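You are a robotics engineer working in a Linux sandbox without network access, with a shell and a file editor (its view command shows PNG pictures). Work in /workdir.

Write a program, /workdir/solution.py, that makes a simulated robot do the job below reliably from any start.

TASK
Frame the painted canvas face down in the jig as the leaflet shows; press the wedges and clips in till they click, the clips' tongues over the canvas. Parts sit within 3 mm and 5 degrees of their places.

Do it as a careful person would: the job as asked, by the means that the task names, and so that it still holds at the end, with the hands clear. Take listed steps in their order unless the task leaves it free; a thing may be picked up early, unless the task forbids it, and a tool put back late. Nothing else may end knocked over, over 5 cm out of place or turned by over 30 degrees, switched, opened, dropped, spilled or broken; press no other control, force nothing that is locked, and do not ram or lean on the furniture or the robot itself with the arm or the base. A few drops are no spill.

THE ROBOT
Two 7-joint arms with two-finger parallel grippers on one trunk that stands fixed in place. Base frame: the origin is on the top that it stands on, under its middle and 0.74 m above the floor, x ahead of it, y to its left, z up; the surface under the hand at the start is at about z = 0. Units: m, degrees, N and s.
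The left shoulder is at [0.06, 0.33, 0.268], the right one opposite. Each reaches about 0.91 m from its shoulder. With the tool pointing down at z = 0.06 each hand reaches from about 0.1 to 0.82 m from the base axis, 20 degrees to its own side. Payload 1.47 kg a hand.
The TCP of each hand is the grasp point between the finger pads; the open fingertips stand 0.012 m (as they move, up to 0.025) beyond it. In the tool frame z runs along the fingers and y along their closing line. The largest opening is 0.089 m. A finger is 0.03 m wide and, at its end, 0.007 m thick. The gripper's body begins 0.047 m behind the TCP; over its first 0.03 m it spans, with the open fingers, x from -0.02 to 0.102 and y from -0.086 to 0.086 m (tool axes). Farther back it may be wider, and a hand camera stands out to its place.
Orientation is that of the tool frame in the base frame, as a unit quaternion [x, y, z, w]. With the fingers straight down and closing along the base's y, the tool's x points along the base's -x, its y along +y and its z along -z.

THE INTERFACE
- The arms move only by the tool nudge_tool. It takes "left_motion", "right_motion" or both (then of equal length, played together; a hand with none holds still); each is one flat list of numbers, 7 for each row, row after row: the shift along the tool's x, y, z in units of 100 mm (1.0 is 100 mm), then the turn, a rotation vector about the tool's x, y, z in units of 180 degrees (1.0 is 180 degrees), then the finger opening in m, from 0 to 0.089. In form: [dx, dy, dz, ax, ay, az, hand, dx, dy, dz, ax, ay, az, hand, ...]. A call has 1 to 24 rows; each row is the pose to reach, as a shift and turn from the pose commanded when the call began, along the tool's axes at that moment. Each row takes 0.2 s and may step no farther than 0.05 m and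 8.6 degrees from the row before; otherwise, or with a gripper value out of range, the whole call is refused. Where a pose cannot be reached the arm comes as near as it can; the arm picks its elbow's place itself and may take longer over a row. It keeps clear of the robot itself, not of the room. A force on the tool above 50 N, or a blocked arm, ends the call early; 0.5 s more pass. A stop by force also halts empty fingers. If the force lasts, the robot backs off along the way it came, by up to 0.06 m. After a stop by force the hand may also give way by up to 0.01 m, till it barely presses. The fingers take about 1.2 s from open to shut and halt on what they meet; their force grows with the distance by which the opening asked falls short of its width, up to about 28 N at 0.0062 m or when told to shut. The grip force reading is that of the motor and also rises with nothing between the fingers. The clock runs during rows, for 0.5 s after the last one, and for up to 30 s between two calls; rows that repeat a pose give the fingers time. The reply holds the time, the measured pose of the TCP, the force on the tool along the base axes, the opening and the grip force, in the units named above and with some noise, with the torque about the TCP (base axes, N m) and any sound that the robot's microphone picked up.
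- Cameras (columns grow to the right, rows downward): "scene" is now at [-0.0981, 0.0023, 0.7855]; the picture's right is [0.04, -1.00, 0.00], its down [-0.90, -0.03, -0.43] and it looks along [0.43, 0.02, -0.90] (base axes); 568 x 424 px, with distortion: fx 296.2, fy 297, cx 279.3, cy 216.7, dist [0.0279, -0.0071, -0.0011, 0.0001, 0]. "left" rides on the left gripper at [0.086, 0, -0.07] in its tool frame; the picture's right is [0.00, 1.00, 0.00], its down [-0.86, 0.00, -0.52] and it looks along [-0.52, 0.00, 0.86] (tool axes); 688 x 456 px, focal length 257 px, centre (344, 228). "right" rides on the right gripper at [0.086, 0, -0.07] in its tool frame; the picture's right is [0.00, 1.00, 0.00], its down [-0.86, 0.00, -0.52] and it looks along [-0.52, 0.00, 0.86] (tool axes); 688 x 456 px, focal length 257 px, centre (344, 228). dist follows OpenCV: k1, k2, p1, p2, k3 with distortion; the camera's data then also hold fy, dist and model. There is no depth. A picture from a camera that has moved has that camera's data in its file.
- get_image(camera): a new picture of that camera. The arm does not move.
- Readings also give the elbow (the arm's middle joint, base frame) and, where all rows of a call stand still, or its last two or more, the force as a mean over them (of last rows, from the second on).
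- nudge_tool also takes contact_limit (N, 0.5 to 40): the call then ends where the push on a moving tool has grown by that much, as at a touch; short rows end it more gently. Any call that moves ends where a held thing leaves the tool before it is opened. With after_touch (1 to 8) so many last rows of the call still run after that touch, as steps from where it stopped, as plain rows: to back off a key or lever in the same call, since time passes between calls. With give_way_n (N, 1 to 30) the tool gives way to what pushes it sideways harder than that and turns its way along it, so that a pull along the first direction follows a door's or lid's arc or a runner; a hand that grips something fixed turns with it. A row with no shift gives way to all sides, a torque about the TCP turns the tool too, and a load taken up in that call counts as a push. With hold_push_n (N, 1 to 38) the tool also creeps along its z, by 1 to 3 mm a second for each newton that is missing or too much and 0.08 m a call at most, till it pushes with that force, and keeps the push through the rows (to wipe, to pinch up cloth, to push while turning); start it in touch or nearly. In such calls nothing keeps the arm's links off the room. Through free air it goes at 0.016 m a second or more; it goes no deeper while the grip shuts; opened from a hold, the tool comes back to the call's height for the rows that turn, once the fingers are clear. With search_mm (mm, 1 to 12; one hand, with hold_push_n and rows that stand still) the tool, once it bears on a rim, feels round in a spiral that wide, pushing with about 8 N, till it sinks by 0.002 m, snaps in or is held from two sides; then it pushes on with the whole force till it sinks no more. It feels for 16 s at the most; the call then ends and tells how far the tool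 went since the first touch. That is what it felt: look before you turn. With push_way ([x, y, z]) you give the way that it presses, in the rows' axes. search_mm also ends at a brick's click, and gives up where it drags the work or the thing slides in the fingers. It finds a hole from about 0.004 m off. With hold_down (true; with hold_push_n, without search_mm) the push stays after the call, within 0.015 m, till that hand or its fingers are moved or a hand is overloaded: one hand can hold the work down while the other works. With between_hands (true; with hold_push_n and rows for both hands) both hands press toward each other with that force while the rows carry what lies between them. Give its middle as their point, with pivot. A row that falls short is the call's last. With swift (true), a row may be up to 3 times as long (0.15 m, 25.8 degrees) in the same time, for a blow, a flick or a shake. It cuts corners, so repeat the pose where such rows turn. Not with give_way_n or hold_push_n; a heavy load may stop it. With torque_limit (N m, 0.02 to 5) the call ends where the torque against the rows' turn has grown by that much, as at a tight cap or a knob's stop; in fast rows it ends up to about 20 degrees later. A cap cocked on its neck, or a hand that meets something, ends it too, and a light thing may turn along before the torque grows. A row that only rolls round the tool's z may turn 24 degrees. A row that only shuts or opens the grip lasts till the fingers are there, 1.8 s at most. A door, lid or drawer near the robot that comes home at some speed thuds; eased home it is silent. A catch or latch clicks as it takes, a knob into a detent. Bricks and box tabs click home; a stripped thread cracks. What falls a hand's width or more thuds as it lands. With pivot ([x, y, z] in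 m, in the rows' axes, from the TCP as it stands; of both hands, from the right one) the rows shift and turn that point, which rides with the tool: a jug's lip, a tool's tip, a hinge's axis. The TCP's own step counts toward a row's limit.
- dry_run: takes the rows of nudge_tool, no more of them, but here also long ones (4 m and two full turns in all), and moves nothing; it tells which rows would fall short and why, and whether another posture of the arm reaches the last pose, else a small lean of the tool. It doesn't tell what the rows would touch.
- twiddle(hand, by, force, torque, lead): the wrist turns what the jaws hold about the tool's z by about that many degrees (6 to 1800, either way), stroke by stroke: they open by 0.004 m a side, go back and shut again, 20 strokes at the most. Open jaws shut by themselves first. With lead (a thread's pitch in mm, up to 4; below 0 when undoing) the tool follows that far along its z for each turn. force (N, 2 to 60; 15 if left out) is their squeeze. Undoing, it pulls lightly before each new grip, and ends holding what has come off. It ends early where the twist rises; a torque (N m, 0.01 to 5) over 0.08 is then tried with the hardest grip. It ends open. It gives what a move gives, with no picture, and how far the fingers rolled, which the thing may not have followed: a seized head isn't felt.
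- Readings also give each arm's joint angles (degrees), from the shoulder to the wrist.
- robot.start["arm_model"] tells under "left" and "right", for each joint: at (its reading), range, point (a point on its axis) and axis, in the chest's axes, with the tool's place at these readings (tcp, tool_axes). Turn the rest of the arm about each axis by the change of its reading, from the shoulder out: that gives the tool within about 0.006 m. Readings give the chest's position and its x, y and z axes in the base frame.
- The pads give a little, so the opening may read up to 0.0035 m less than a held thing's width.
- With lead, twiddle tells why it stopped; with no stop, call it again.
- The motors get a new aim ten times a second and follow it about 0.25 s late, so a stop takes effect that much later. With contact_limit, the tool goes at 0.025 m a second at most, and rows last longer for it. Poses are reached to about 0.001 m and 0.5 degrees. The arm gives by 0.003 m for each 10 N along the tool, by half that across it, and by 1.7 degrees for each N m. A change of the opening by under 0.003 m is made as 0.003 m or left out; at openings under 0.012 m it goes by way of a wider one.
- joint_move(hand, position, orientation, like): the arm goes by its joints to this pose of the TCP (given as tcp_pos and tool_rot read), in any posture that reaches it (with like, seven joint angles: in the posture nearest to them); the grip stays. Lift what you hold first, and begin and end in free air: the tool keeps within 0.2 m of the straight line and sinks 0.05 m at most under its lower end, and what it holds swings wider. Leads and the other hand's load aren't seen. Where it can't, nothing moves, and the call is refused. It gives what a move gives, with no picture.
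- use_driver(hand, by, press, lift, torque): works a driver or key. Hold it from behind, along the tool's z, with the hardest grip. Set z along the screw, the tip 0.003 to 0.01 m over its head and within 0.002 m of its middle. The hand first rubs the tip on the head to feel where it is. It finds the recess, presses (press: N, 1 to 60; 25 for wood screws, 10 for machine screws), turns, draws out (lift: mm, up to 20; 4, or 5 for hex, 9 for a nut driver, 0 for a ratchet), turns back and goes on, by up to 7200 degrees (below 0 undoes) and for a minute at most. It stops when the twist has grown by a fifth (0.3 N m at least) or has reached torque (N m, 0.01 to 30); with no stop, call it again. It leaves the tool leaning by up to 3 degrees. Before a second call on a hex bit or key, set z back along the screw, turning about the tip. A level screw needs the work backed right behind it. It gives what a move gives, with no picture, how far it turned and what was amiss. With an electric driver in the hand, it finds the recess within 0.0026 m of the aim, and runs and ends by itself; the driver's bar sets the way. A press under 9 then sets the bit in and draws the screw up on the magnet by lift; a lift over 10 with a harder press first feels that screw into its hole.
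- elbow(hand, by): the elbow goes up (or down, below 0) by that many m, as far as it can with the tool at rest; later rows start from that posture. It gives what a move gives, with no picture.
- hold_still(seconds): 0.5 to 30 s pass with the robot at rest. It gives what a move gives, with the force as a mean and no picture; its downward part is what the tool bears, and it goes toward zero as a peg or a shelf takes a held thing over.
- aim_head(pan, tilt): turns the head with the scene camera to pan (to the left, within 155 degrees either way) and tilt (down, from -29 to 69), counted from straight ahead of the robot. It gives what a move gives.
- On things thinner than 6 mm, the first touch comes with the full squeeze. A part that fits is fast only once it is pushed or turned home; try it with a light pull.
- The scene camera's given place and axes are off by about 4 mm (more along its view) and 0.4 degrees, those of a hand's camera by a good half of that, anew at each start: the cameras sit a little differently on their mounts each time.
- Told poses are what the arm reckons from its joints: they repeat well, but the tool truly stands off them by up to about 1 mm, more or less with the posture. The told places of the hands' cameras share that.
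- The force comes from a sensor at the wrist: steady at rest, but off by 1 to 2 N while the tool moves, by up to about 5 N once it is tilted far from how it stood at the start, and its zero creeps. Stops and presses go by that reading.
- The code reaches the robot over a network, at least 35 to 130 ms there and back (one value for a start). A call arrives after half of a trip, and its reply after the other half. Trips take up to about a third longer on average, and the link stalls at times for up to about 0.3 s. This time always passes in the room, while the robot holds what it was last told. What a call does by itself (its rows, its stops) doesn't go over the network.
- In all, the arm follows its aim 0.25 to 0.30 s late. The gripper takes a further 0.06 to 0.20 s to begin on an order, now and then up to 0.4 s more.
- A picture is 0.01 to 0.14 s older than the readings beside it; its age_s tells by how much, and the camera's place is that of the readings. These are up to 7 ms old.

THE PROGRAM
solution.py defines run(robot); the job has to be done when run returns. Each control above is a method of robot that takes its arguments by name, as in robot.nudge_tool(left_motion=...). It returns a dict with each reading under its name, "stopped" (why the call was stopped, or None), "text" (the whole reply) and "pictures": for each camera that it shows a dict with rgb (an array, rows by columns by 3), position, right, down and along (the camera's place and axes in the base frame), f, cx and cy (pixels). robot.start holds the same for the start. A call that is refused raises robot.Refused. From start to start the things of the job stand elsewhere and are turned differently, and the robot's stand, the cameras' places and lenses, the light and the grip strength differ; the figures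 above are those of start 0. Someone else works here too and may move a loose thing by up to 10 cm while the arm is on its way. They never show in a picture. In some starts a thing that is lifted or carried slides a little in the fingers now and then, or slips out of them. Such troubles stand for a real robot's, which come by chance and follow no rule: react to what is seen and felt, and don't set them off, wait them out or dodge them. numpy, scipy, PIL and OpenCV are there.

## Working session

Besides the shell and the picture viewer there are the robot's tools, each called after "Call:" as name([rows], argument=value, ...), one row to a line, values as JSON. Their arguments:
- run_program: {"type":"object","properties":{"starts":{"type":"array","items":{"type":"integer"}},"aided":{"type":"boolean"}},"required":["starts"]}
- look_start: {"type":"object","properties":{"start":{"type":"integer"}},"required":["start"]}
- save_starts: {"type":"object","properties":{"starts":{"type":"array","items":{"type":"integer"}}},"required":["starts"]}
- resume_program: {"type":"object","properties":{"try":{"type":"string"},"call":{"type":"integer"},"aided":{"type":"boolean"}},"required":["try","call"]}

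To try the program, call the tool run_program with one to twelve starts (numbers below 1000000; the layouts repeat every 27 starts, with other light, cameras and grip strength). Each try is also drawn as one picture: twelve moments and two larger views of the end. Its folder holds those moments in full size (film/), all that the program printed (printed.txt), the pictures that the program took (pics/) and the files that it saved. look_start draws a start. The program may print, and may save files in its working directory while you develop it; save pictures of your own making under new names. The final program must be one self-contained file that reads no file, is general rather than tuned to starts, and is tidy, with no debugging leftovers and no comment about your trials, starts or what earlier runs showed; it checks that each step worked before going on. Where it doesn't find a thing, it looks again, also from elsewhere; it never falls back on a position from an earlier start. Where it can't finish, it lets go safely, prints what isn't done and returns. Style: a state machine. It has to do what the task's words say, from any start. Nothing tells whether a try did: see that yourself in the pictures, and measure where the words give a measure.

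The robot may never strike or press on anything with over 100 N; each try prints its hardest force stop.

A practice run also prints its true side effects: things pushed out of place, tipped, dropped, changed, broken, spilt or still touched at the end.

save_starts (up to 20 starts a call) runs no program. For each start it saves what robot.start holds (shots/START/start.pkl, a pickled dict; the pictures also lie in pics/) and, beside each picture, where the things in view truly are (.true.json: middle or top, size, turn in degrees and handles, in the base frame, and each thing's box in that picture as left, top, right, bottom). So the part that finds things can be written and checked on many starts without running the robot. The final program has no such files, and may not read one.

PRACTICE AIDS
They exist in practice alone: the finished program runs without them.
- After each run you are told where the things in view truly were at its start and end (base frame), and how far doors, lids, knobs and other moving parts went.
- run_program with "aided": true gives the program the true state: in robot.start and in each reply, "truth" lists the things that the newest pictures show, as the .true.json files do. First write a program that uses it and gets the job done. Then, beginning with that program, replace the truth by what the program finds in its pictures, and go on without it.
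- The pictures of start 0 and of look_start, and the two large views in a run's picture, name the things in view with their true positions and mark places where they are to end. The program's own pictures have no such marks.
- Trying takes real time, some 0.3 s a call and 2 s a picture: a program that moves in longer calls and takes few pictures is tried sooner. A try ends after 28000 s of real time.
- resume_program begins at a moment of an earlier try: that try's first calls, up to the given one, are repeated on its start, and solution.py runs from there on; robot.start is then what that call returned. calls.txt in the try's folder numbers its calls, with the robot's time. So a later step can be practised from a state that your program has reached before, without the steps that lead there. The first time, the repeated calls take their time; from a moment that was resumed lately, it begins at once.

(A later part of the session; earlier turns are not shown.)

View /workdir/runs/057_start131/film.png

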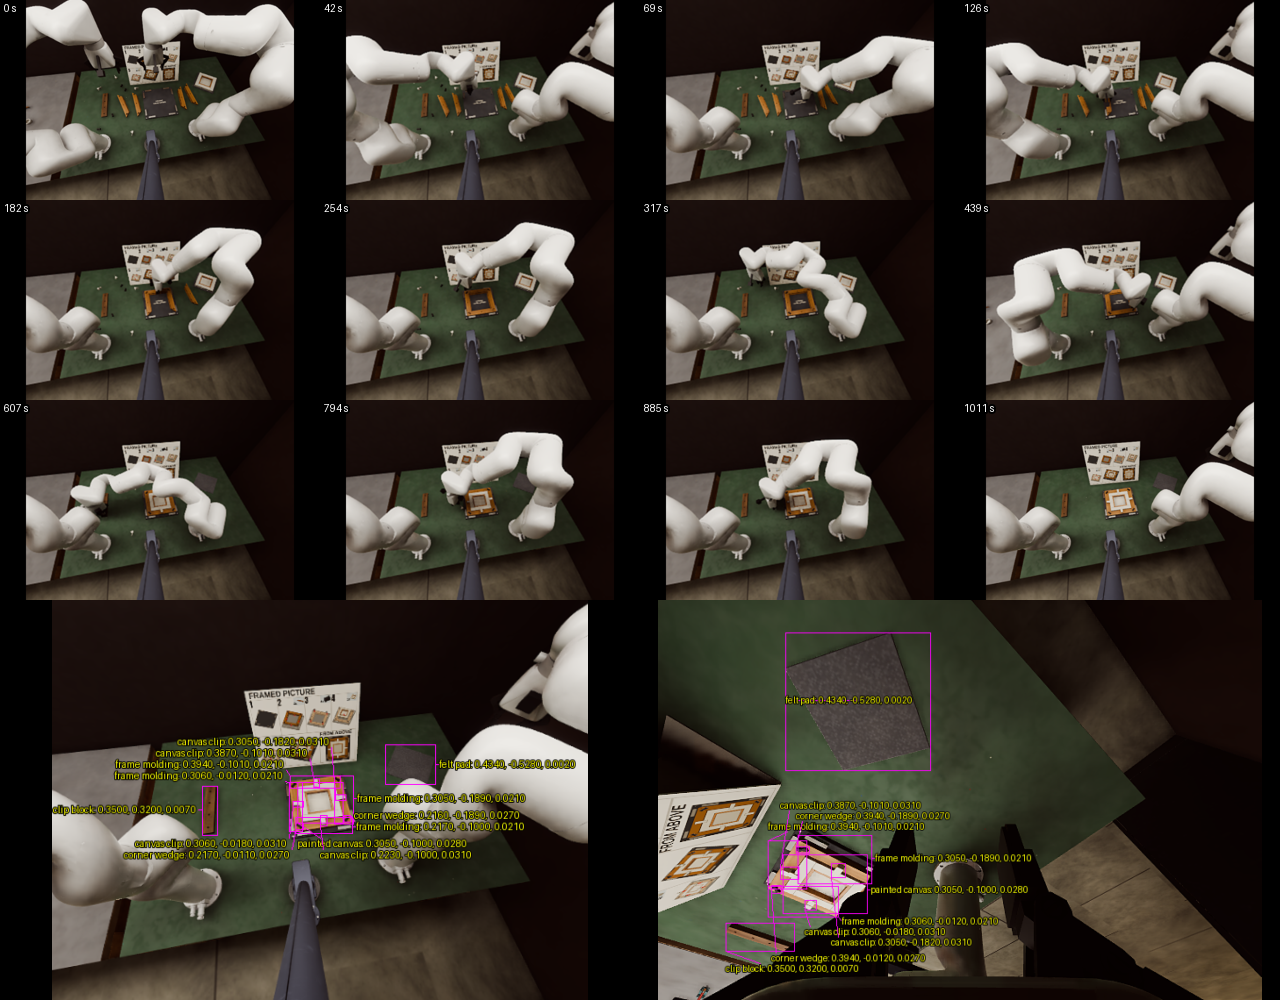

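```bash
cd /workdir; wc -l src/*.py; cat src/g_job.py
```

```text
   236 src/a_geom.py
   136 src/b_shapes.py
   294 src/c_vision.py
   164 src/d_arm.py
   601 src/e_scene.py
   368 src/f_plan.py
   519 src/g_job.py
     5 src/h_run.py
    28 src/t_data.py
    92 src/t_log.py
    16 src/t_slip.py
    37 src/t_survey.py
     1 src/t_x.py
     2 src/t_y.py
  2499 total


# ------------------------------------------------------------------ the job

STEPS = ('moulding', 'wedge', 'canvas', 'clip')
SURVEY_HEIGHT = 420.0
TOUCH, CLICK_PUSHES = 3.0, (24.0, 32.0, 38.0)                                # N
SEAT_PUSH = {'moulding': 6.0, 'wedge': 8.0, 'canvas': 3.0, 'clip': 8.0}     # N
# How far above its seat a part is when it stands on the seat's rim, and when it has surely gone in.
ON_RIM = {**SEAT_RIM, 'moulding': STOP_TOP - PLATE_TOP, 'clip': PIN_LENGTH}
GONE_IN = {'moulding': 2.0, 'wedge': 6.2, 'canvas': 2.5, 'clip': 4.6}
# Where a part is tried around the place at which its seat was seen, along and across the camera's view.
TRIES = [(0, 0), (0, 0), (1.2, 0), (-1.2, 0), (0, 1.2), (0, -1.2), (2.4, 0), (-2.4, 0),
         (1.4, 1.4), (-1.4, -1.4), (-1.4, 1.4), (1.4, -1.4)]
# The same for a wedge, along and across the mitre: a pocket whose halves are offset leaves little room.
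WEDGE_TRIES = [(0, 0), (0, 0), (0.6, 0), (-0.6, 0), (1.2, 0), (-1.2, 0), (0.3, 1.3), (-0.3, -1.3),
               (0.3, -1.3), (-0.3, 1.3), (1.9, 0), (-1.9, 0)]
BEVEL_SINK = 2.45       # fingers that sink deeper than this over a wedge have met its foot
MOST_TROUBLES, MOST_SWEEPS, MOST_PLANS = 60, 3, 400


class Job:
    """The state machine: each state is a method that returns the next one."""

    def __init__(self, robot):
        self.arms = [Arm(robot, name) for name in ('right', 'left')]
        self.scene = Scene(self.arms)
        self.planner = Planner(self.scene)
        self.views = []         # the pictures taken before the cameras were calibrated
        self.move = None        # the pick and place under way
        self.origin = None      # the pose and the seat from which its part was taken
        self.held = None        # the pose of the part in the tool frame, while it is held
        self.site = None        # the arm's name and the tool pose that it is working toward
        self.leads = []         # the lost parts whose last places are still to be searched
        self.spots = []         # the places of the bench that are still to be searched
        self.looked = []        # the places that were searched, each with the direction it was seen from
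        self.tries = self.clicks = self.pops = self.troubles = self.sweeps = self.plans = 0

    def run(self, state):
        while state:
            try:
                state = state()
            except Trouble as trouble:
                print('Trouble:', trouble)
                self.troubles += 1
                state = self.recover if self.troubles <= MOST_TROUBLES else self.give_up

    # -------------------------------------------------------------- motions that the states share

    def go(self, arm, joints, pose=None):
        """Take an arm to a posture by a clear path, once the other arm is out of the way."""
        for other in self.arms:
            if other is not arm and np.abs(other.joints - other.home).max() > 0.3:
                self.travel(other, other.home)
        self.travel(arm, joints, pose)

    def travel(self, arm, joints, pose=None):
        loaded = self.held is not None and arm is self.move.arm
        outline = self.planner.outline(arm, (self.move.thing.shape, self.held) if loaded else None)
        route = self.planner.path(arm, joints, outline, [self.move.thing] if loaded else [], loaded)
        poses = list(arm.forward(route)[0])
        for posture, goal in zip(route, poses if pose is None else poses[:-1] + [pose]):
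            arm.trail.append(arm.joints)
            reply = arm.swing(posture, goal)
            self.check_hold()
            if reply['stopped'] or arm.fell_short:
                raise Trouble(f'the {arm.name} arm did not get through: {reply["stopped"] or "it fell short"}')

    def go_above(self, arms, tools, width, without=(), hover=HOVER):
        """Go above the handiest and most upright of some tool poses; gives the arm and that pose."""
        sites = [(self.planner.site(arm, tool, width, without, hover), arm, tool) for arm in arms for tool in tools]
        sites = [(site[0] + np.abs(site[1] - arm.joints).max() + 15 * np.linalg.norm(tool[:2, 2]), site[1], arm, tool)
                 for site, arm, tool in sites if site]
        if not sites:
            raise Trouble('no arm gets there')
        _, joints, arm, tool = min(sites, key=lambda site: site[0])
        self.site = (arm.name, tool)
        arm.grip(width)
        self.go(arm, joints, shift(z=hover) @ tool)
        return arm, tool

    def look_at(self, arms, spot, distances, avoid=()):
        """A picture of a spot by the first of these arms that can take one, or None."""
        for arm in arms * 2:
            viewpoint = self.planner.viewpoint(arm, spot, distances, avoid)
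            if viewpoint:
                with contextlib.suppress(Trouble):
                    self.go(arm, *viewpoint)
                    return arm.look()
                self.planner.banned.append((arm.name, viewpoint[1]))
        return None

    def arms_near(self, spot):
        return sorted(self.arms, key=lambda arm: np.linalg.norm(arm.pose[:3, 3] - spot))

    def check_hold(self):
        if self.held is not None:
            arm, thing, pinch = self.move.arm, self.move.thing, self.move.grip.pinch
            thing.pose = arm.pose @ self.held
            if not -4 - pinch.give < arm.width - pinch.width < 4 or 'left the tool' in (arm.reply['stopped'] or ''):
                self.held = self.site = None
                raise Trouble(f'the {thing.kind} is not in the fingers')

    def lower(self, arm, tool, force=TOUCH, step=1.0):
        """Go to a pose but stop at a touch; gives how far above that pose the tool ends."""
        arm.glide(tool, step=step, contact_limit=force)
        self.check_hold()
        if arm.fell_short:
            raise Trouble(f'the {arm.name} arm fell short')
        return arm.pose[2, 3] - tool[2, 3]

    def rise(self, arm, height):
        arm.glide(shift(z=height) @ arm.aim)
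        self.check_hold()

    # -------------------------------------------------------------- getting to know the bench

    def survey(self):
        """Look over the whole bench from above with each hand, till the jig and the leaflet are found."""
        for arm in self.arms:
            if arm.pose[2, 3] < 330:
                self.rise(arm, 335 - arm.pose[2, 3])
            arm.grip(0)
        for x, arm in itertools.product((330, 230, 420), self.arms):
            for y in (-60, 190, 440):
                camera = shift(x, arm.side * y, SURVEY_HEIGHT) @ turn(Z, -90 * arm.side) @ make_pose(np.c_[Y, X, -Z], 0)
                tool = camera @ inverse(arm.mount)
                for joints in arm.postures(tool)[:1]:
                    with contextlib.suppress(Trouble):
                        self.go(arm, joints, tool)
                        self.views.append(arm.look())
                        self.scene.find_landmarks(self.views[-1])
            if arm is self.arms[-1] and self.scene.one('jig') and self.scene.one('leaflet'):
                return self.calibrate
        return self.give_up

    def calibrate(self):
        """Measure each arm's height on the jig's plate and its camera's place against the jig."""
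        jig, leaflet = self.scene.one('jig'), self.scene.one('leaflet')
        jig.pose, jig.seat = shift(z=-jig.pose[2, 3]) @ jig.pose, FIXED
        for arm in self.arms[::-1]:
            self.touch_plate(arm, jig)
            directions = []
            for distance, offset in ((250, 70 * Y), (180, -60 * X), (230, -70 * Y), (170, 30 * X)):
                view = self.look_at([arm], jig.middle + offset, (distance,), directions)
                if view:
                    self.views.append(view)
                    directions.append(unit(view.eye - jig.middle - offset))
            pose = calibrate(arm, jig.pose, [view for view in self.views if view.arm is arm])
            if arm is self.arms[-1]:
                jig.pose = pose
            arm.revise(pose[:3, 3] - jig.pose[:3, 3])
            arm.slack = 4
        leaflet.pose[2, 3], leaflet.seen_from = 0, np.inf
        self.scene.things = [jig, leaflet]
        for view in self.views:
            view.mask_hand()
            self.scene.observe(view)
        self.scene.add_walls(self.views)
        self.views = []
        return self.choose

    def touch_plate(self, arm, jig):
        spot = shift(*jig.middle[:2], PLATE_TOP + tip_reach(0))
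        tools = [spot @ turn(Z, heading) @ shift(along, 0, 1) @ DOWNWARD
                 for heading in range(0, 360, 45) for along in (0, 40)]
        tool = self.go_above([arm], tools, 0, (), 20.0)[1]
        self.lower(arm, shift(z=4) @ tool, step=4.0)
        self.lower(arm, shift(z=-5) @ tool, 2.5)
        height = arm.pose[2, 3] - spot[2, 3]
        if arm.reply['stopped'] and abs(height) < 3:
            arm.revise(height * Z)
        self.rise(arm, 40)

    def search(self):
        """Look at one more spot: first where parts were lost, then all over the bench."""
        lost = self.leads.pop(0) if self.leads else None
        if not lost and not self.spots:
            self.sweeps += 1
            if self.sweeps > MOST_SWEEPS:
                return self.give_up
            self.planner.banned, self.planner.set_aside = [], []
            self.spots = self.scene.sweep(self.step())
        kind, spot = (lost.kind, lost.middle * (1, 1, 0)) if lost else (self.step(), self.spots.pop(0))
        views = []
        for _ in range(3 if lost or self.sweeps > 1 or self.scene.solids().top(spot[None]) > 0 else 1):
            avoid = [direction for place, direction in self.looked[-40:] if np.linalg.norm(place - spot) < 80]
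            view = self.look_at(self.arms_near(spot), spot, (230, 300, 180), avoid)
            if view:
                self.looked.append((spot, unit(view.eye - spot)))
                self.scene.observe(view)
                views.append(view)
            if kind not in self.scene.missing():
                return self.choose
        if len(views) > 1 and kind in STEPS:
            self.scene.find_perched(kind, spot, views, [lost.pose] if lost else [])
        return self.choose

    # -------------------------------------------------------------- one pick and place

    def choose(self):
        """Plan the next move of the first step that is not done."""
        self.move = self.site = None
        self.plans += 1
        if self.plans > MOST_PLANS:
            return self.give_up
        if self.views or not self.scene.one('jig'):
            return self.survey
        self.planner.forget()
        self.leads = [thing for thing in self.scene.lost + self.leads if thing.kind in self.scene.missing()]
        self.scene.lost = []
        if sum(arm.pops for arm in self.arms) > self.pops:
            self.pops = sum(arm.pops for arm in self.arms)
            for thing in self.scene.things:
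                thing.home = False
        if self.unpressed():
            return self.press
        if not self.step():
            return self.inspect
        if not self.leads:
            self.move = self.planner.next_move(self.step())
        return self.approach if self.move else self.search

    def step(self):
        """The kind of part whose turn it is."""
        return next((kind for kind in STEPS if self.undone(kind)), None)

    def undone(self, kind):
        """How many parts of a kind are not yet in their seats, or not yet pressed home."""
        done = [thing for thing in self.scene.of_kind(kind) if thing.framed and (thing.home or kind not in SMALL)]
        return COUNTS[kind] - len(done)

    def unpressed(self):
        """A wedge or a clip that is in its seat but not known to be home, or None."""
        seated = (thing for thing in self.scene.things if thing.kind in SMALL and thing.framed)
        return next((thing for thing in seated if not thing.home), None)

    def approach(self):
        """Go above the part with open fingers and look at it closely."""
        move = self.move
        arm, thing, planned = move.arm, move.thing, move.thing.pose
        self.site = (arm.name, planned @ move.grip.pose)
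        arm.grip(move.grip.width + ELBOW_ROOM)
        self.go(arm, move.pick, shift(z=HOVER) @ planned @ move.grip.pose)
        self.scene.observe(arm.look(), wanted=thing)
        self.planner.forget()
        thing.pose = nearest_likeness(thing.kind, thing.pose, planned)
        distance, angle = apart(thing.pose, planned)
        if (thing in self.scene.things and distance < 10 and angle < 15
                and self.planner.site(arm, thing.pose @ move.grip.pose, move.grip.width, [thing])):
            return self.gauge if move.gauging else self.grasp
        self.planner.banned.append(self.site)
        return self.choose

    def gauge(self):
        """Feel which end of a wedge is up: fingers a little too narrow for it sink deeper over its bevelled foot."""
        arm, thing, grip = self.move.arm, self.move.thing, self.move.grip
        tool, heights = thing.pose @ grip.pose, []
        arm.glide(shift(z=20) @ tool)
        self.lower(arm, tool, step=3.0)
        arm.grip(0, rest=1)
        width = arm.width
        if abs(width - grip.width) > 2:
            arm.grip(grip.width + ELBOW_ROOM)
            raise Trouble('the wedge is not between the fingers')
        arm.grip(grip.width + ELBOW_ROOM)
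        for opening in (0, width - 0.9, width - 0.9):
            arm.glide(shift(z=WEDGE_HEIGHT) @ tool)
            arm.grip(opening, rest=1)
            heights.append(self.lower(arm, tool, 2.0) - tip_reach(opening) - 0.7 * (width - arm.width) * (opening > 0))
        self.rise(arm, HOVER)
        print('gauge', arm.name, round(width), round(width - arm.width, 1), heights[0] - np.array(heights[1:]))
        thing.tumbled = heights[0] - np.mean(heights[1:]) > BEVEL_SINK
        if thing.tumbled:
            thing.pose, thing.failures = thing.pose @ OVERTURNED, thing.failures + 1
        return self.choose

    def grasp(self):
        """Come down around the part and shut the fingers, which square it up between them."""
        move = self.move
        arm, thing, tool = move.arm, move.thing, move.thing.pose @ move.grip.pose
        arm.glide(shift(z=HOVER - 15) @ tool)
        if self.lower(arm, tool, step=3.0) > 2.5:
            raise Trouble(f'the fingers met something above the {thing.kind}')
        if arm.reply['stopped']:
            self.rise(arm, 1.0)
        if thing.kind not in SMALL and has_shifted(thing.shape, thing.pose, arm.look()):
            raise Trouble(f'the {thing.kind} has been moved')
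        arm.grip(0, rest=5 if move.grip.pinch.give else 1)
        off = untwist(inverse(arm.pose) @ tool) * (1, 0, 1, 0, 1, 0)
        self.held, self.origin = twist(off) @ inverse(move.grip.pose), (thing.pose, thing.seat)
        thing.seat, self.clicks = IN_HAND, arm.clicks
        if thing.kind == 'wedge' and thing.pose[2, 2] < 0.9:
            thing.tumbled = self.scene.upset = True
        self.check_hold()
        return self.carry

    def carry(self):
        move, self.tries = self.move, 0
        self.site = (move.arm.name, shift(z=move.grip.short) @ move.target @ move.grip.pose)
        self.rise(move.arm, 30)
        self.go(move.arm, move.place, shift(z=HOVER) @ self.site[1])
        return self.sight

    def sight(self):
        """Look at the part in the fingers and at the place where it is to go."""
        move = self.move
        arm, thing = move.arm, move.thing
        view = arm.look()
        before, support = self.held, 1.0
        if thing.kind == 'canvas':
            slid, support = fit_held(thing.shape.squeezed(self.held, arm.width / move.grip.width), np.eye(4), view)
            self.held = slid @ self.held
        elif not move.grip.pinch.rough:
            self.held, support = fit_held(thing.shape, self.held, view)
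        print('held', thing.kind, d6(before, self.held), round(support, 2), 'err', arm.error)
        if support < 0.3:
            self.held = before
            if self.origin:
                raise Trouble(f'the {thing.kind} is not held as it should be')
        thing.pose = view.tool @ self.held
        if move.seat and move.seat[0] != 'block':
            self.scene.locate(view)
            move.target = nearest_likeness(thing.kind, self.scene.seat_pose(move.seat), move.target)
        else:
            self.scene.observe(view)
            if move.seat:
                if not self.scene.one('block'):
                    raise Trouble('the block has gone')
                self.scene.refit(self.scene.one('block'), view, spread_of((3, 3, 0), (0, 0, 2)))
                move.target = make_pose(move.target[:3, :3], self.scene.seat_pose(move.seat)[:3, 3])
        if not move.seat:
            return self.set_down
        return self.feel if thing.kind in SMALL else self.insert

    def feel(self):
        """Touch the rim of the seat with the part, to learn how far it stands out of the fingers."""
        move = self.move
        arm, thing = move.arm, move.thing
        tool = shift(*7 * arm.pose[:2, 1], ON_RIM[thing.kind]) @ move.target @ inverse(self.held)
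        arm.glide(shift(z=12) @ tool)
        early = self.lower(arm, shift(z=-6) @ tool, 2.0) - 6
        print('feel', round(early, 1), arm.force)
        if not arm.reply['stopped'] or early > 10:
            raise Trouble(f'the rim of the seat for the {thing.kind} is not where it was seen')
        ray = unit(thing.middle - (arm.pose @ arm.mount)[:3, 3])
        self.held = inverse(arm.pose) @ shift(*ray[:2] * early / max(-ray[2], 0.5), -early) @ arm.pose @ self.held
        self.rise(arm, 6)
        return self.insert

    def insert(self):
        """Lower the part into its seat; where it stays on the rim, lift it and try close by."""
        move = self.move
        arm, kind = move.arm, move.thing.kind
        tool = move.target @ inverse(self.held)
        tries, axis = (WEDGE_TRIES, move.target[:3, 0]) if kind == 'wedge' else (TRIES, tool[:3, 1])
        along, across = tries[self.tries]
        tool = shift(*along * np.cross(axis, Z) + across * axis) @ tool
        if kind == 'moulding':
            outward = shift(*-4 * move.target[:3, 1])
            arm.swing(arm.joints, shift(z=28) @ outward @ tool)
            self.lower(arm, shift(z=ON_RIM[kind] + 1.4) @ outward @ tool, step=3.0)
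            self.lower(arm, shift(z=ON_RIM[kind] + 1.4) @ tool, 10)
        else:
            arm.swing(arm.joints, shift(z=ON_RIM[kind] + 7) @ tool)
        gap = self.lower(arm, shift(z=move.grip.short - 1) @ tool, SEAT_PUSH[kind]) + move.grip.short - 1
        print('gap', kind, move.seat, self.tries, round(gap, 1), round(move.grip.short, 1), arm.force)
        if gap < GONE_IN[kind]:
            return self.square if kind == 'wedge' else self.release
        self.rise(arm, ON_RIM[kind] + 20 - gap)
        self.tries += 1
        if self.tries == len(TRIES) or gap > ON_RIM[kind] + 4 and self.tries > 1:
            self.scene.snags.append(move.seat)
            raise Trouble(f'the {kind} does not go into its seat')
        return self.sight if self.tries % 4 == 1 else self.insert

    def square(self):
        """Draw the corner into the jig's stops by its wedge, which lines up the pockets of the other corners."""
        move, scene = self.move, self.scene
        for number in (move.seat[1], (move.seat[1] + 1) % 4):
            scene.seated(('moulding', number)).pose = scene.seat_pose(('moulding', number))
        move.target = nearest_likeness('wedge', scene.seat_pose(move.seat), move.target)
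        outward = unit((move.target[:3, 3] - scene.one('jig').middle) * (1, 1, 0))
        way = (move.target[:3, 3] + 0.8 * outward - move.thing.pose[:3, 3]) * (1, 1, 0)
        self.lower(move.arm, shift(*way) @ move.arm.aim, 4.0, 0.5)
        print('square', way, move.arm.force, move.arm.reply['stopped'])
        return self.release

    def set_down(self):
        """Put the part down on the mat."""
        move = self.move
        tool = move.target @ inverse(self.held)
        move.arm.glide(shift(z=25) @ tool)
        self.lower(move.arm, shift(z=-3) @ tool, step=2.0)
        return self.release

    def release(self):
        move = self.move
        arm, thing = move.arm, move.thing
        thing.perched = thing.perched and not self.origin
        thing.pose = move.target if thing.perched else move.outcome
        self.held, thing.seat, thing.seen_from = None, move.seat, np.inf
        if thing.framed:
            self.spots, self.sweeps, thing.failures = [], 0, 0
        thing.clicked = thing.home = thing.framed and arm.clicks > self.clicks
        pressing = arm.pose[2, 3] - arm.aim[2, 3]
        if pressing > 0.4:      # else the fingers would sink as they open
            self.rise(arm, pressing)
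        arm.grip(move.grip.width + ELBOW_ROOM)
        self.rise(arm, HOVER)
        return self.check

    def check(self):
        """See whether the part has stayed where it was put; a wedge is felt when it is pressed."""
        thing = self.move.thing
        if thing.loose:
            self.scene.observe(self.move.arm.look())
            print('put', thing in self.scene.things, d6(self.move.target, thing.pose), round(thing.score, 2))
        elif thing.kind != 'wedge':
            view = self.move.arm.look()
            self.scene.locate(view)
            if not self.scene.sits(thing, view) and not thing.clicked:
                self.scene.lose(thing)
                raise Trouble(f'the {thing.kind} does not sit in its place')
        return self.choose

    def press(self):
        """Press a wedge or a clip home with the shut fingertips, till it clicks."""
        thing = self.unpressed()
        top = thing.pose @ shift(z=WEDGE_HEIGHT if thing.kind == 'wedge' else CLIP_TOP)
        tools = [top @ shift(z=1) @ turn(Z, heading) @ turn(Y, lean) @ DOWNWARD
                 @ shift(np.sign(lean) * (FINGER_HALF - 0.5), 0, -tip_reach(0))
                 for lean in LEANS for heading in range(0, 360, 30)]
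        arm, tool = self.go_above(self.arms, tools, 0, [thing], 15.0)
        clicks = arm.clicks
        gap = self.lower(arm, shift(z=-4) @ tool, 2.0) - 3
        print('touch', round(gap, 1))
        if not arm.reply['stopped']:
            self.scene.lose(thing)
            raise Trouble(f'the {thing.kind} is not in its seat')
        if gap > GONE_IN[thing.kind] + 0.5 or thing.failures > 4:
            thing.pose = shift(z=gap) @ thing.pose
            self.scene.lose(thing)
            raise Trouble(f'the {thing.kind} does not go home')
        for force in CLICK_PUSHES:
            if arm.clicks == clicks:
                arm.glide(arm.aim, rest=8, hold_push_n=force, push_way=(-arm.aim[2, :3]).tolist())
                print(force, round(arm.pose[2, 3] - tool[2, 3] + 1, 1), arm.force, arm.clicks - clicks)
        thing.clicked |= arm.clicks > clicks
        thing.home = arm.clicks > clicks or arm.pose[2, 3] < tool[2, 3] - 0.5
        self.rise(arm, HOVER + 12)
        if not thing.home:
            thing.failures += 2
            raise Trouble(f'the {thing.kind} did not click')
        return self.choose

    def inspect(self):
        """Look the finished frame over from several sides, till every part has been seen in its place."""
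        unseen, directions = [thing for thing in self.scene.things if thing.framed], []
        middle = self.scene.one('jig').middle
        for _ in range(4):
            view = self.look_at(self.arms_near(middle), middle, (220, 260), directions) if unseen else None
            if view:
                directions.append(unit(view.eye - middle))
                self.scene.locate(view)
                unseen = [thing for thing in unseen if not self.scene.sits(thing, view)]
        for thing in self.scene.things:
            if thing in unseen or thing.framed and thing.kind in SMALL and not thing.clicked:
                print(f'Not sure that {thing.kind} {thing.seat[1] + 1} sits as it should.')
        return self.leave

    # -------------------------------------------------------------- when things go wrong, and the end

    def recover(self):
        """Get the hands clear; a part in the fingers is put back, and one that fell is sought."""
        move = self.move
        if self.site:
            self.planner.banned.append(self.site)
        self.site = None
        if move:
            move.thing.failures += 1
        if self.held is not None and self.origin:
            (move.target, move.seat), move.place, self.origin = self.origin, move.pick, None
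            return self.carry
        if move and move.thing.seat == IN_HAND:
            self.move = self.held = None
            self.scene.lose(move.thing)
            self.scene.upset |= move.thing.kind == 'wedge' and move.arm.pose[2, 3] > 50
            self.let_go(move.arm, move.grip.width + ELBOW_ROOM)
        for arm in self.arms:
            if arm.pose[2, 3] < 100:
                self.rise(arm, 110 - arm.pose[2, 3])
        if move:
            self.scene.observe(move.arm.look())
        return self.choose

    def let_go(self, arm, opening):
        """Set whatever is between the fingers down where it is, and open them."""
        if arm.asked == 0 and arm.width > 2:
            self.lower(arm, shift(z=tip_reach(arm.width) - arm.pose[2, 3]) @ arm.aim, step=3.0)
        arm.grip(max(opening, arm.width + ELBOW_ROOM))

    def give_up(self):
        """Let go safely and tell what is not done."""
        for kind in filter(self.undone, STEPS):
            print(f'Not done: {kind}, {self.undone(kind)} of {COUNTS[kind]} not in place.')
        self.held = None
        for arm in self.arms:
            with contextlib.suppress(Trouble):
                self.let_go(arm, 0)
                self.rise(arm, max(150 - arm.pose[2, 3], 0))
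        return self.leave

    def leave(self):
        """Take both hands away from the work."""
        for arm in self.arms:
            with contextlib.suppress(Trouble):
                self.travel(arm, arm.home)
        return None
```

```bash
cd /workdir; head -5 runs/057_start131/calls.txt | cut -c1-300; ls runs/057_start131/pics | head -8; cat dev/ts.sh; cat src/t_log.py; cat src/t_x.py; cat src/t_y.py | head -60
```

```text
1 1.4 s nudge_tool
2 3.5 s nudge_tool
3 5.7 s nudge_tool
4 9.3 s joint_move
5 15.8 s joint_move
000_left.json
000_left.png
000_right.json
000_right.png
000_scene.json
000_scene.png
008_right.json
008_right.png
#!/bin/bash
# very compact log: approaches, troubles, odd numbers
python3 - "$@" <<'P'
import sys,glob,re
for r in sys.argv[1:]:
  for f in sorted(glob.glob('/workdir/runs/%s/trace.txt'%r)):
    out=[];ns=0
    for l in open(f):
        l=l.strip()
        if l.startswith('== search'): ns+=1;continue
        m=re.match(r"== approach @(\d+) cpu\d+ (\w+) \[ *(-?\d+)\. +(-?\d+)\..*?\]->(.*) (\w+) w(\d+) cost(.*)",l)
        if m or 'Trouble' in l or 'Not done' in l or 'Error' in l:
            if ns: out.append(' S%d'%ns);ns=0
        if m:
            t=m[5];t=t[2:4]+t[-2] if t[0]=='(' else 'mat'
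            out.append(' |%s %s(%s,%s)>%s %s%s c%s'%(m[1],m[2][:2],m[3],m[4],t,m[6][0],m[7] if m[2] in('clip','wedge') else '',m[8]))
        elif l.startswith('>> gap'):
            g=l.split(')')[1].split()
            if int(g[0]): out.append(' t'+g[0])
        elif l.startswith('>> feel'):
            if abs(float(l.split()[2]))>1.8: out.append(' f'+l.split()[2])
        elif l.startswith('>> put False'): out.append(' PUT?')
        elif l.startswith(('>> 32','>> 38')): out.append(' N'+l[3:5])
        elif 'Trouble' in l or 'Not done' in l or 'Error' in l: out.append(' !'+l.replace('>> Trouble: the ','')[:45])
        elif 'heard' in l and 'snap' not in l: out.append(' h:'+l.split('heard')[1][3:25])
    print(f.split('/')[3],''.join(out),'S%d'%ns if ns else '')
P
import pickle, time, copy, os, functools, traceback
np.set_printoptions(precision=2, suppress=True, linewidth=170)
TRACE, LOOKS = [], []
class Spy:
    def __init__(self, robot):
        self._r, self.n, self.start, self.Refused, self.truth = robot, 0, robot.start, robot.Refused, None
    def __getattr__(self, name):
        if name.startswith('_'): raise AttributeError(name)
        f = getattr(self._r, name)
        def call(**k):
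            self.n += 1
            try:
                r = f(**k)
            except self.Refused as e:
                TRACE.append('%d %s REFUSED %s' % (self.n, name, e)); raise
            self.truth = r.get('truth', self.truth)
            if name != 'get_image':
                h = k.get('hand') or ('left' if 'left_motion' in k else 'right')
                o = {a: b for a, b in k.items() if 'motion' not in a and a not in ('hand', 'position', 'orientation', 'like')}
                extra = {a: b for a, b in r.items() if not a.startswith(('left', 'right', 'chest', 'head', 'stopped')) and a not in ('t', 'text', 'pictures', 'truth', 'stopped')}
                TRACE.append('%d t%.0f %s %s %s p%s F%s w%.1f %s %s' % (self.n, r['t'], name[:5], h[0], ' '.join('%s=%s' % (a[:4], b) for a, b in o.items()), (1000 * np.array(r[h + '_tcp_pos'])).round(1), np.round(r[h + '_ft_force'], 1), 1000 * r[h + '_grip_width'], ('TOUCH' if 'as was asked' in (r['stopped'] or '') else r['stopped'] or ''), extra or ''))
                if os.environ.get('TXT') or 'click' in r['text'] or 'thud' in r['text'] or 'search_mm' in k: TRACE.append('   TXT ' + ' | '.join(l for l in r['text'].split('\n') if not l.startswith(('left_', 'right_', 'chest', 'head', 't:')) and 'truth' not in l)[:500])
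            return r
        return call
def snapshot(job):
    arms = {a.name: {k: copy.deepcopy(v) for k, v in a.__dict__.items() if k not in ('robot', 'reply')} for a in job.arms}
    things = [dict(t.__dict__) for t in job.scene.things]
    m = job.move and dict(job.move.__dict__, thing=job.scene.things.index(job.move.thing) if job.move.thing in job.scene.things else None, arm=job.move.arm.name, grip=dict(job.move.grip.__dict__, pinch=dict(job.move.grip.pinch.__dict__)))
    rest = {k: v for k, v in job.__dict__.items() if k not in ('arms', 'scene', 'planner', 'views', 'move', 'leads') and not callable(v)}
    return copy.deepcopy(dict(arms=arms, things=things, move=m, rest=rest, on_mat=job.scene.on_mat, upset=job.scene.upset, lost=[dict(t.__dict__) for t in job.scene.lost], leads=[dict(t.__dict__) for t in job.leads], banned=job.planner.banned))
def ungrip(g):
    p = Pinch(**g['pinch']) if 'pinch' in g else Pinch(Y, Z, g['width'], [])
    return Grip(g['pose'], p, g['short'], g['cost'])
def restore(job, s):
    s = copy.deepcopy(s)
    for a in job.arms: a.__dict__.update(s['arms'][a.name])
    job.scene.things = []
    for t in s['things']:
        x = Thing(t['kind'], t['pose']); x.__dict__.update({'home': t['clicked'], **t}); job.scene.things.append(x)
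    job.scene.lost = [Thing(**t) for t in s.get('lost', [])]; job.planner.banned = s.get('banned', []); job.leads = [Thing(**t) for t in s.get('leads', [])]
    job.scene.on_mat = s['on_mat']; jig = job.scene.one('jig'); job.scene.fixed = Solids.joined([job.scene.fixed] + ([Solids.around([box((jig.middle[0] + 425, 2000), (-2000, 2000), (-500, 2000))])] if jig else [])); job.scene.upset = s.get('upset', False); job.__dict__.update(s['rest'])
    m = s['move']
    job.move = m and m['thing'] is not None and Move(**dict(m, thing=job.scene.things[m['thing']], arm=next(a for a in job.arms if a.name == m['arm']), grip=ungrip(m['grip']))) or None
STATES = "gauge survey calibrate choose search approach grasp carry sight feel set_down insert square release press check inspect leave recover put_back give_up nudge clear drag".split()
def d6(a,b): return untwist(inverse(a)@b)*[1,1,1,57.3,57.3,57.3]
def run(robot):
    global print
    spy, states, t0 = Spy(robot), [], time.process_time()
    resume = None
    for each in globals().get('RESUMES', []):
        s = [x for x in pickle.load(open('/workdir/runs/%s/log.pkl' % each[0], 'rb'))['states'] if x[0] == each[1]][0][2]
        off = [np.abs(np.degrees(s['arms'][h]['joints']) - robot.start[h + '_joint angles']).max() for h in ('left', 'right')]
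        if len(RESUMES) == 1 or max(off) < 3.0: resume = each; TRACE.append('resume off %s' % off)
    if resume:
        old = pickle.load(open('/workdir/runs/%s/log.pkl' % resume[0], 'rb'))
        now, spy.start = robot.start, old['start']
    job = Job(spy)
    real_print = print
    def print(*a):
        TRACE.append('>> ' + ' '.join(map(str, a)))
    if globals().get('PATCH'): PATCH(job)
    look = Arm.look
    def spied(arm):
        s = snapshot(job); v = look(arm)
        LOOKS.append(dict(n=spy.n, state=states[-1][1], arm=arm.name, told=v.told, opening=v.opening, focal=v.focal, centre=v.centre, snap=s, truth=spy.truth))
        TRACE.append('%d look %s' % (spy.n, arm.name))
        return v
    Arm.look = spied
    def wrap(name, f):
        @functools.wraps(f)
        def state():
            states.append((spy.n, name, snapshot(job))); m = job.move
            TRACE.append('== %s @%d cpu%.0f' % (name, spy.n, time.process_time() - t0) + (' %s %s->%s %s w%.0f cost%.1f' % (m.thing.kind, m.thing.middle.round(), m.seat or m.target[:2, 3].round(), m.arm.name, m.grip.width, m.cost) if name == 'approach' else ''))
            if globals().get('STOP') and STOP(job, name): return None
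            return f()
        return state
    for name in STATES:
        if hasattr(job, name): setattr(job, name, wrap(name, getattr(job, name)))
    first = job.survey
    if resume:
        n, name, s = [x for x in old['states'] if x[0] == resume[1] and (len(resume) < 3 or x[1] == resume[2])][0]
        print('resumed', resume); restore(job, s); spy.n = n; first = getattr(job, name)
        for a in job.arms: a.note(now); a.aim = a.__dict__.get("aim") if "aim" in s["arms"][a.name] else a.pose
    try:
        job.run(first)
    except Exception:
        print(traceback.format_exc())
    states.append((spy.n, 'choose', snapshot(job)))
    open('trace.txt', 'w').write('\n'.join(TRACE) + '\n')
    pickle.dump(dict(looks=LOOKS, states=states, start=spy.start), open('log.pkl', 'wb'))
    real_print('\n'.join(l[3:160] for l in TRACE if l.startswith('>> ') and ('Not done' in l or 'Trouble' in l or 'Traceback' in l or 'done' in l or 'Not sure' in l))[-900:])
    real_print('calls', spy.n, 'looks', len(LOOKS), 'cpu', round(time.process_time() - t0), 'troubles', job.troubles)
def STOP(job,name): return job.troubles>8 or job.sweeps>1 or job.plans>90
RESUMES=[('050_start25',386,'choose')]
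def STOP(job,name): return job.troubles>8 or job.sweeps>1 or job.plans>90
```

```bash
cd /workdir/dev; cp ../solution.py final_b.py; cat build.py | head -40; python3 build.py t_log t_x; tail -3 ../solution.py
```

```text
import sys,glob,os,re
DEBUG=re.compile(r"^ +print\(('(sits|gauge|held|feel|gap|square|put|touch)'|force,).*\n|^ +self.force = .*\n",re.M)
def source(tail=None):
    parts=[open(f).read() for f in sorted(glob.glob('/workdir/src/[a-h]_*.py'))]
    s='\n\n\n'.join(p.strip('\n') for p in parts)+'\n'
    if tail:
        for t in tail.split(','): s+='\n\n'+open('/workdir/src/%s.py'%t).read()
    else: s=DEBUG.sub('',s)
    return s.rstrip()+'\n'
if __name__=='__main__':
    open('/workdir/solution.py','w').write(source(sys.argv[1] if len(sys.argv)>1 else None))
    pickle.dump(dict(looks=LOOKS, states=states, start=spy.start), open('log.pkl', 'wb'))
    real_print('\n'.join(l[3:160] for l in TRACE if l.startswith('>> ') and ('Not done' in l or 'Trouble' in l or 'Traceback' in l or 'done' in l or 'Not sure' in l))[-900:])
    real_print('calls', spy.n, 'looks', len(LOOKS), 'cpu', round(time.process_time() - t0), 'troubles', job.troubles)
```

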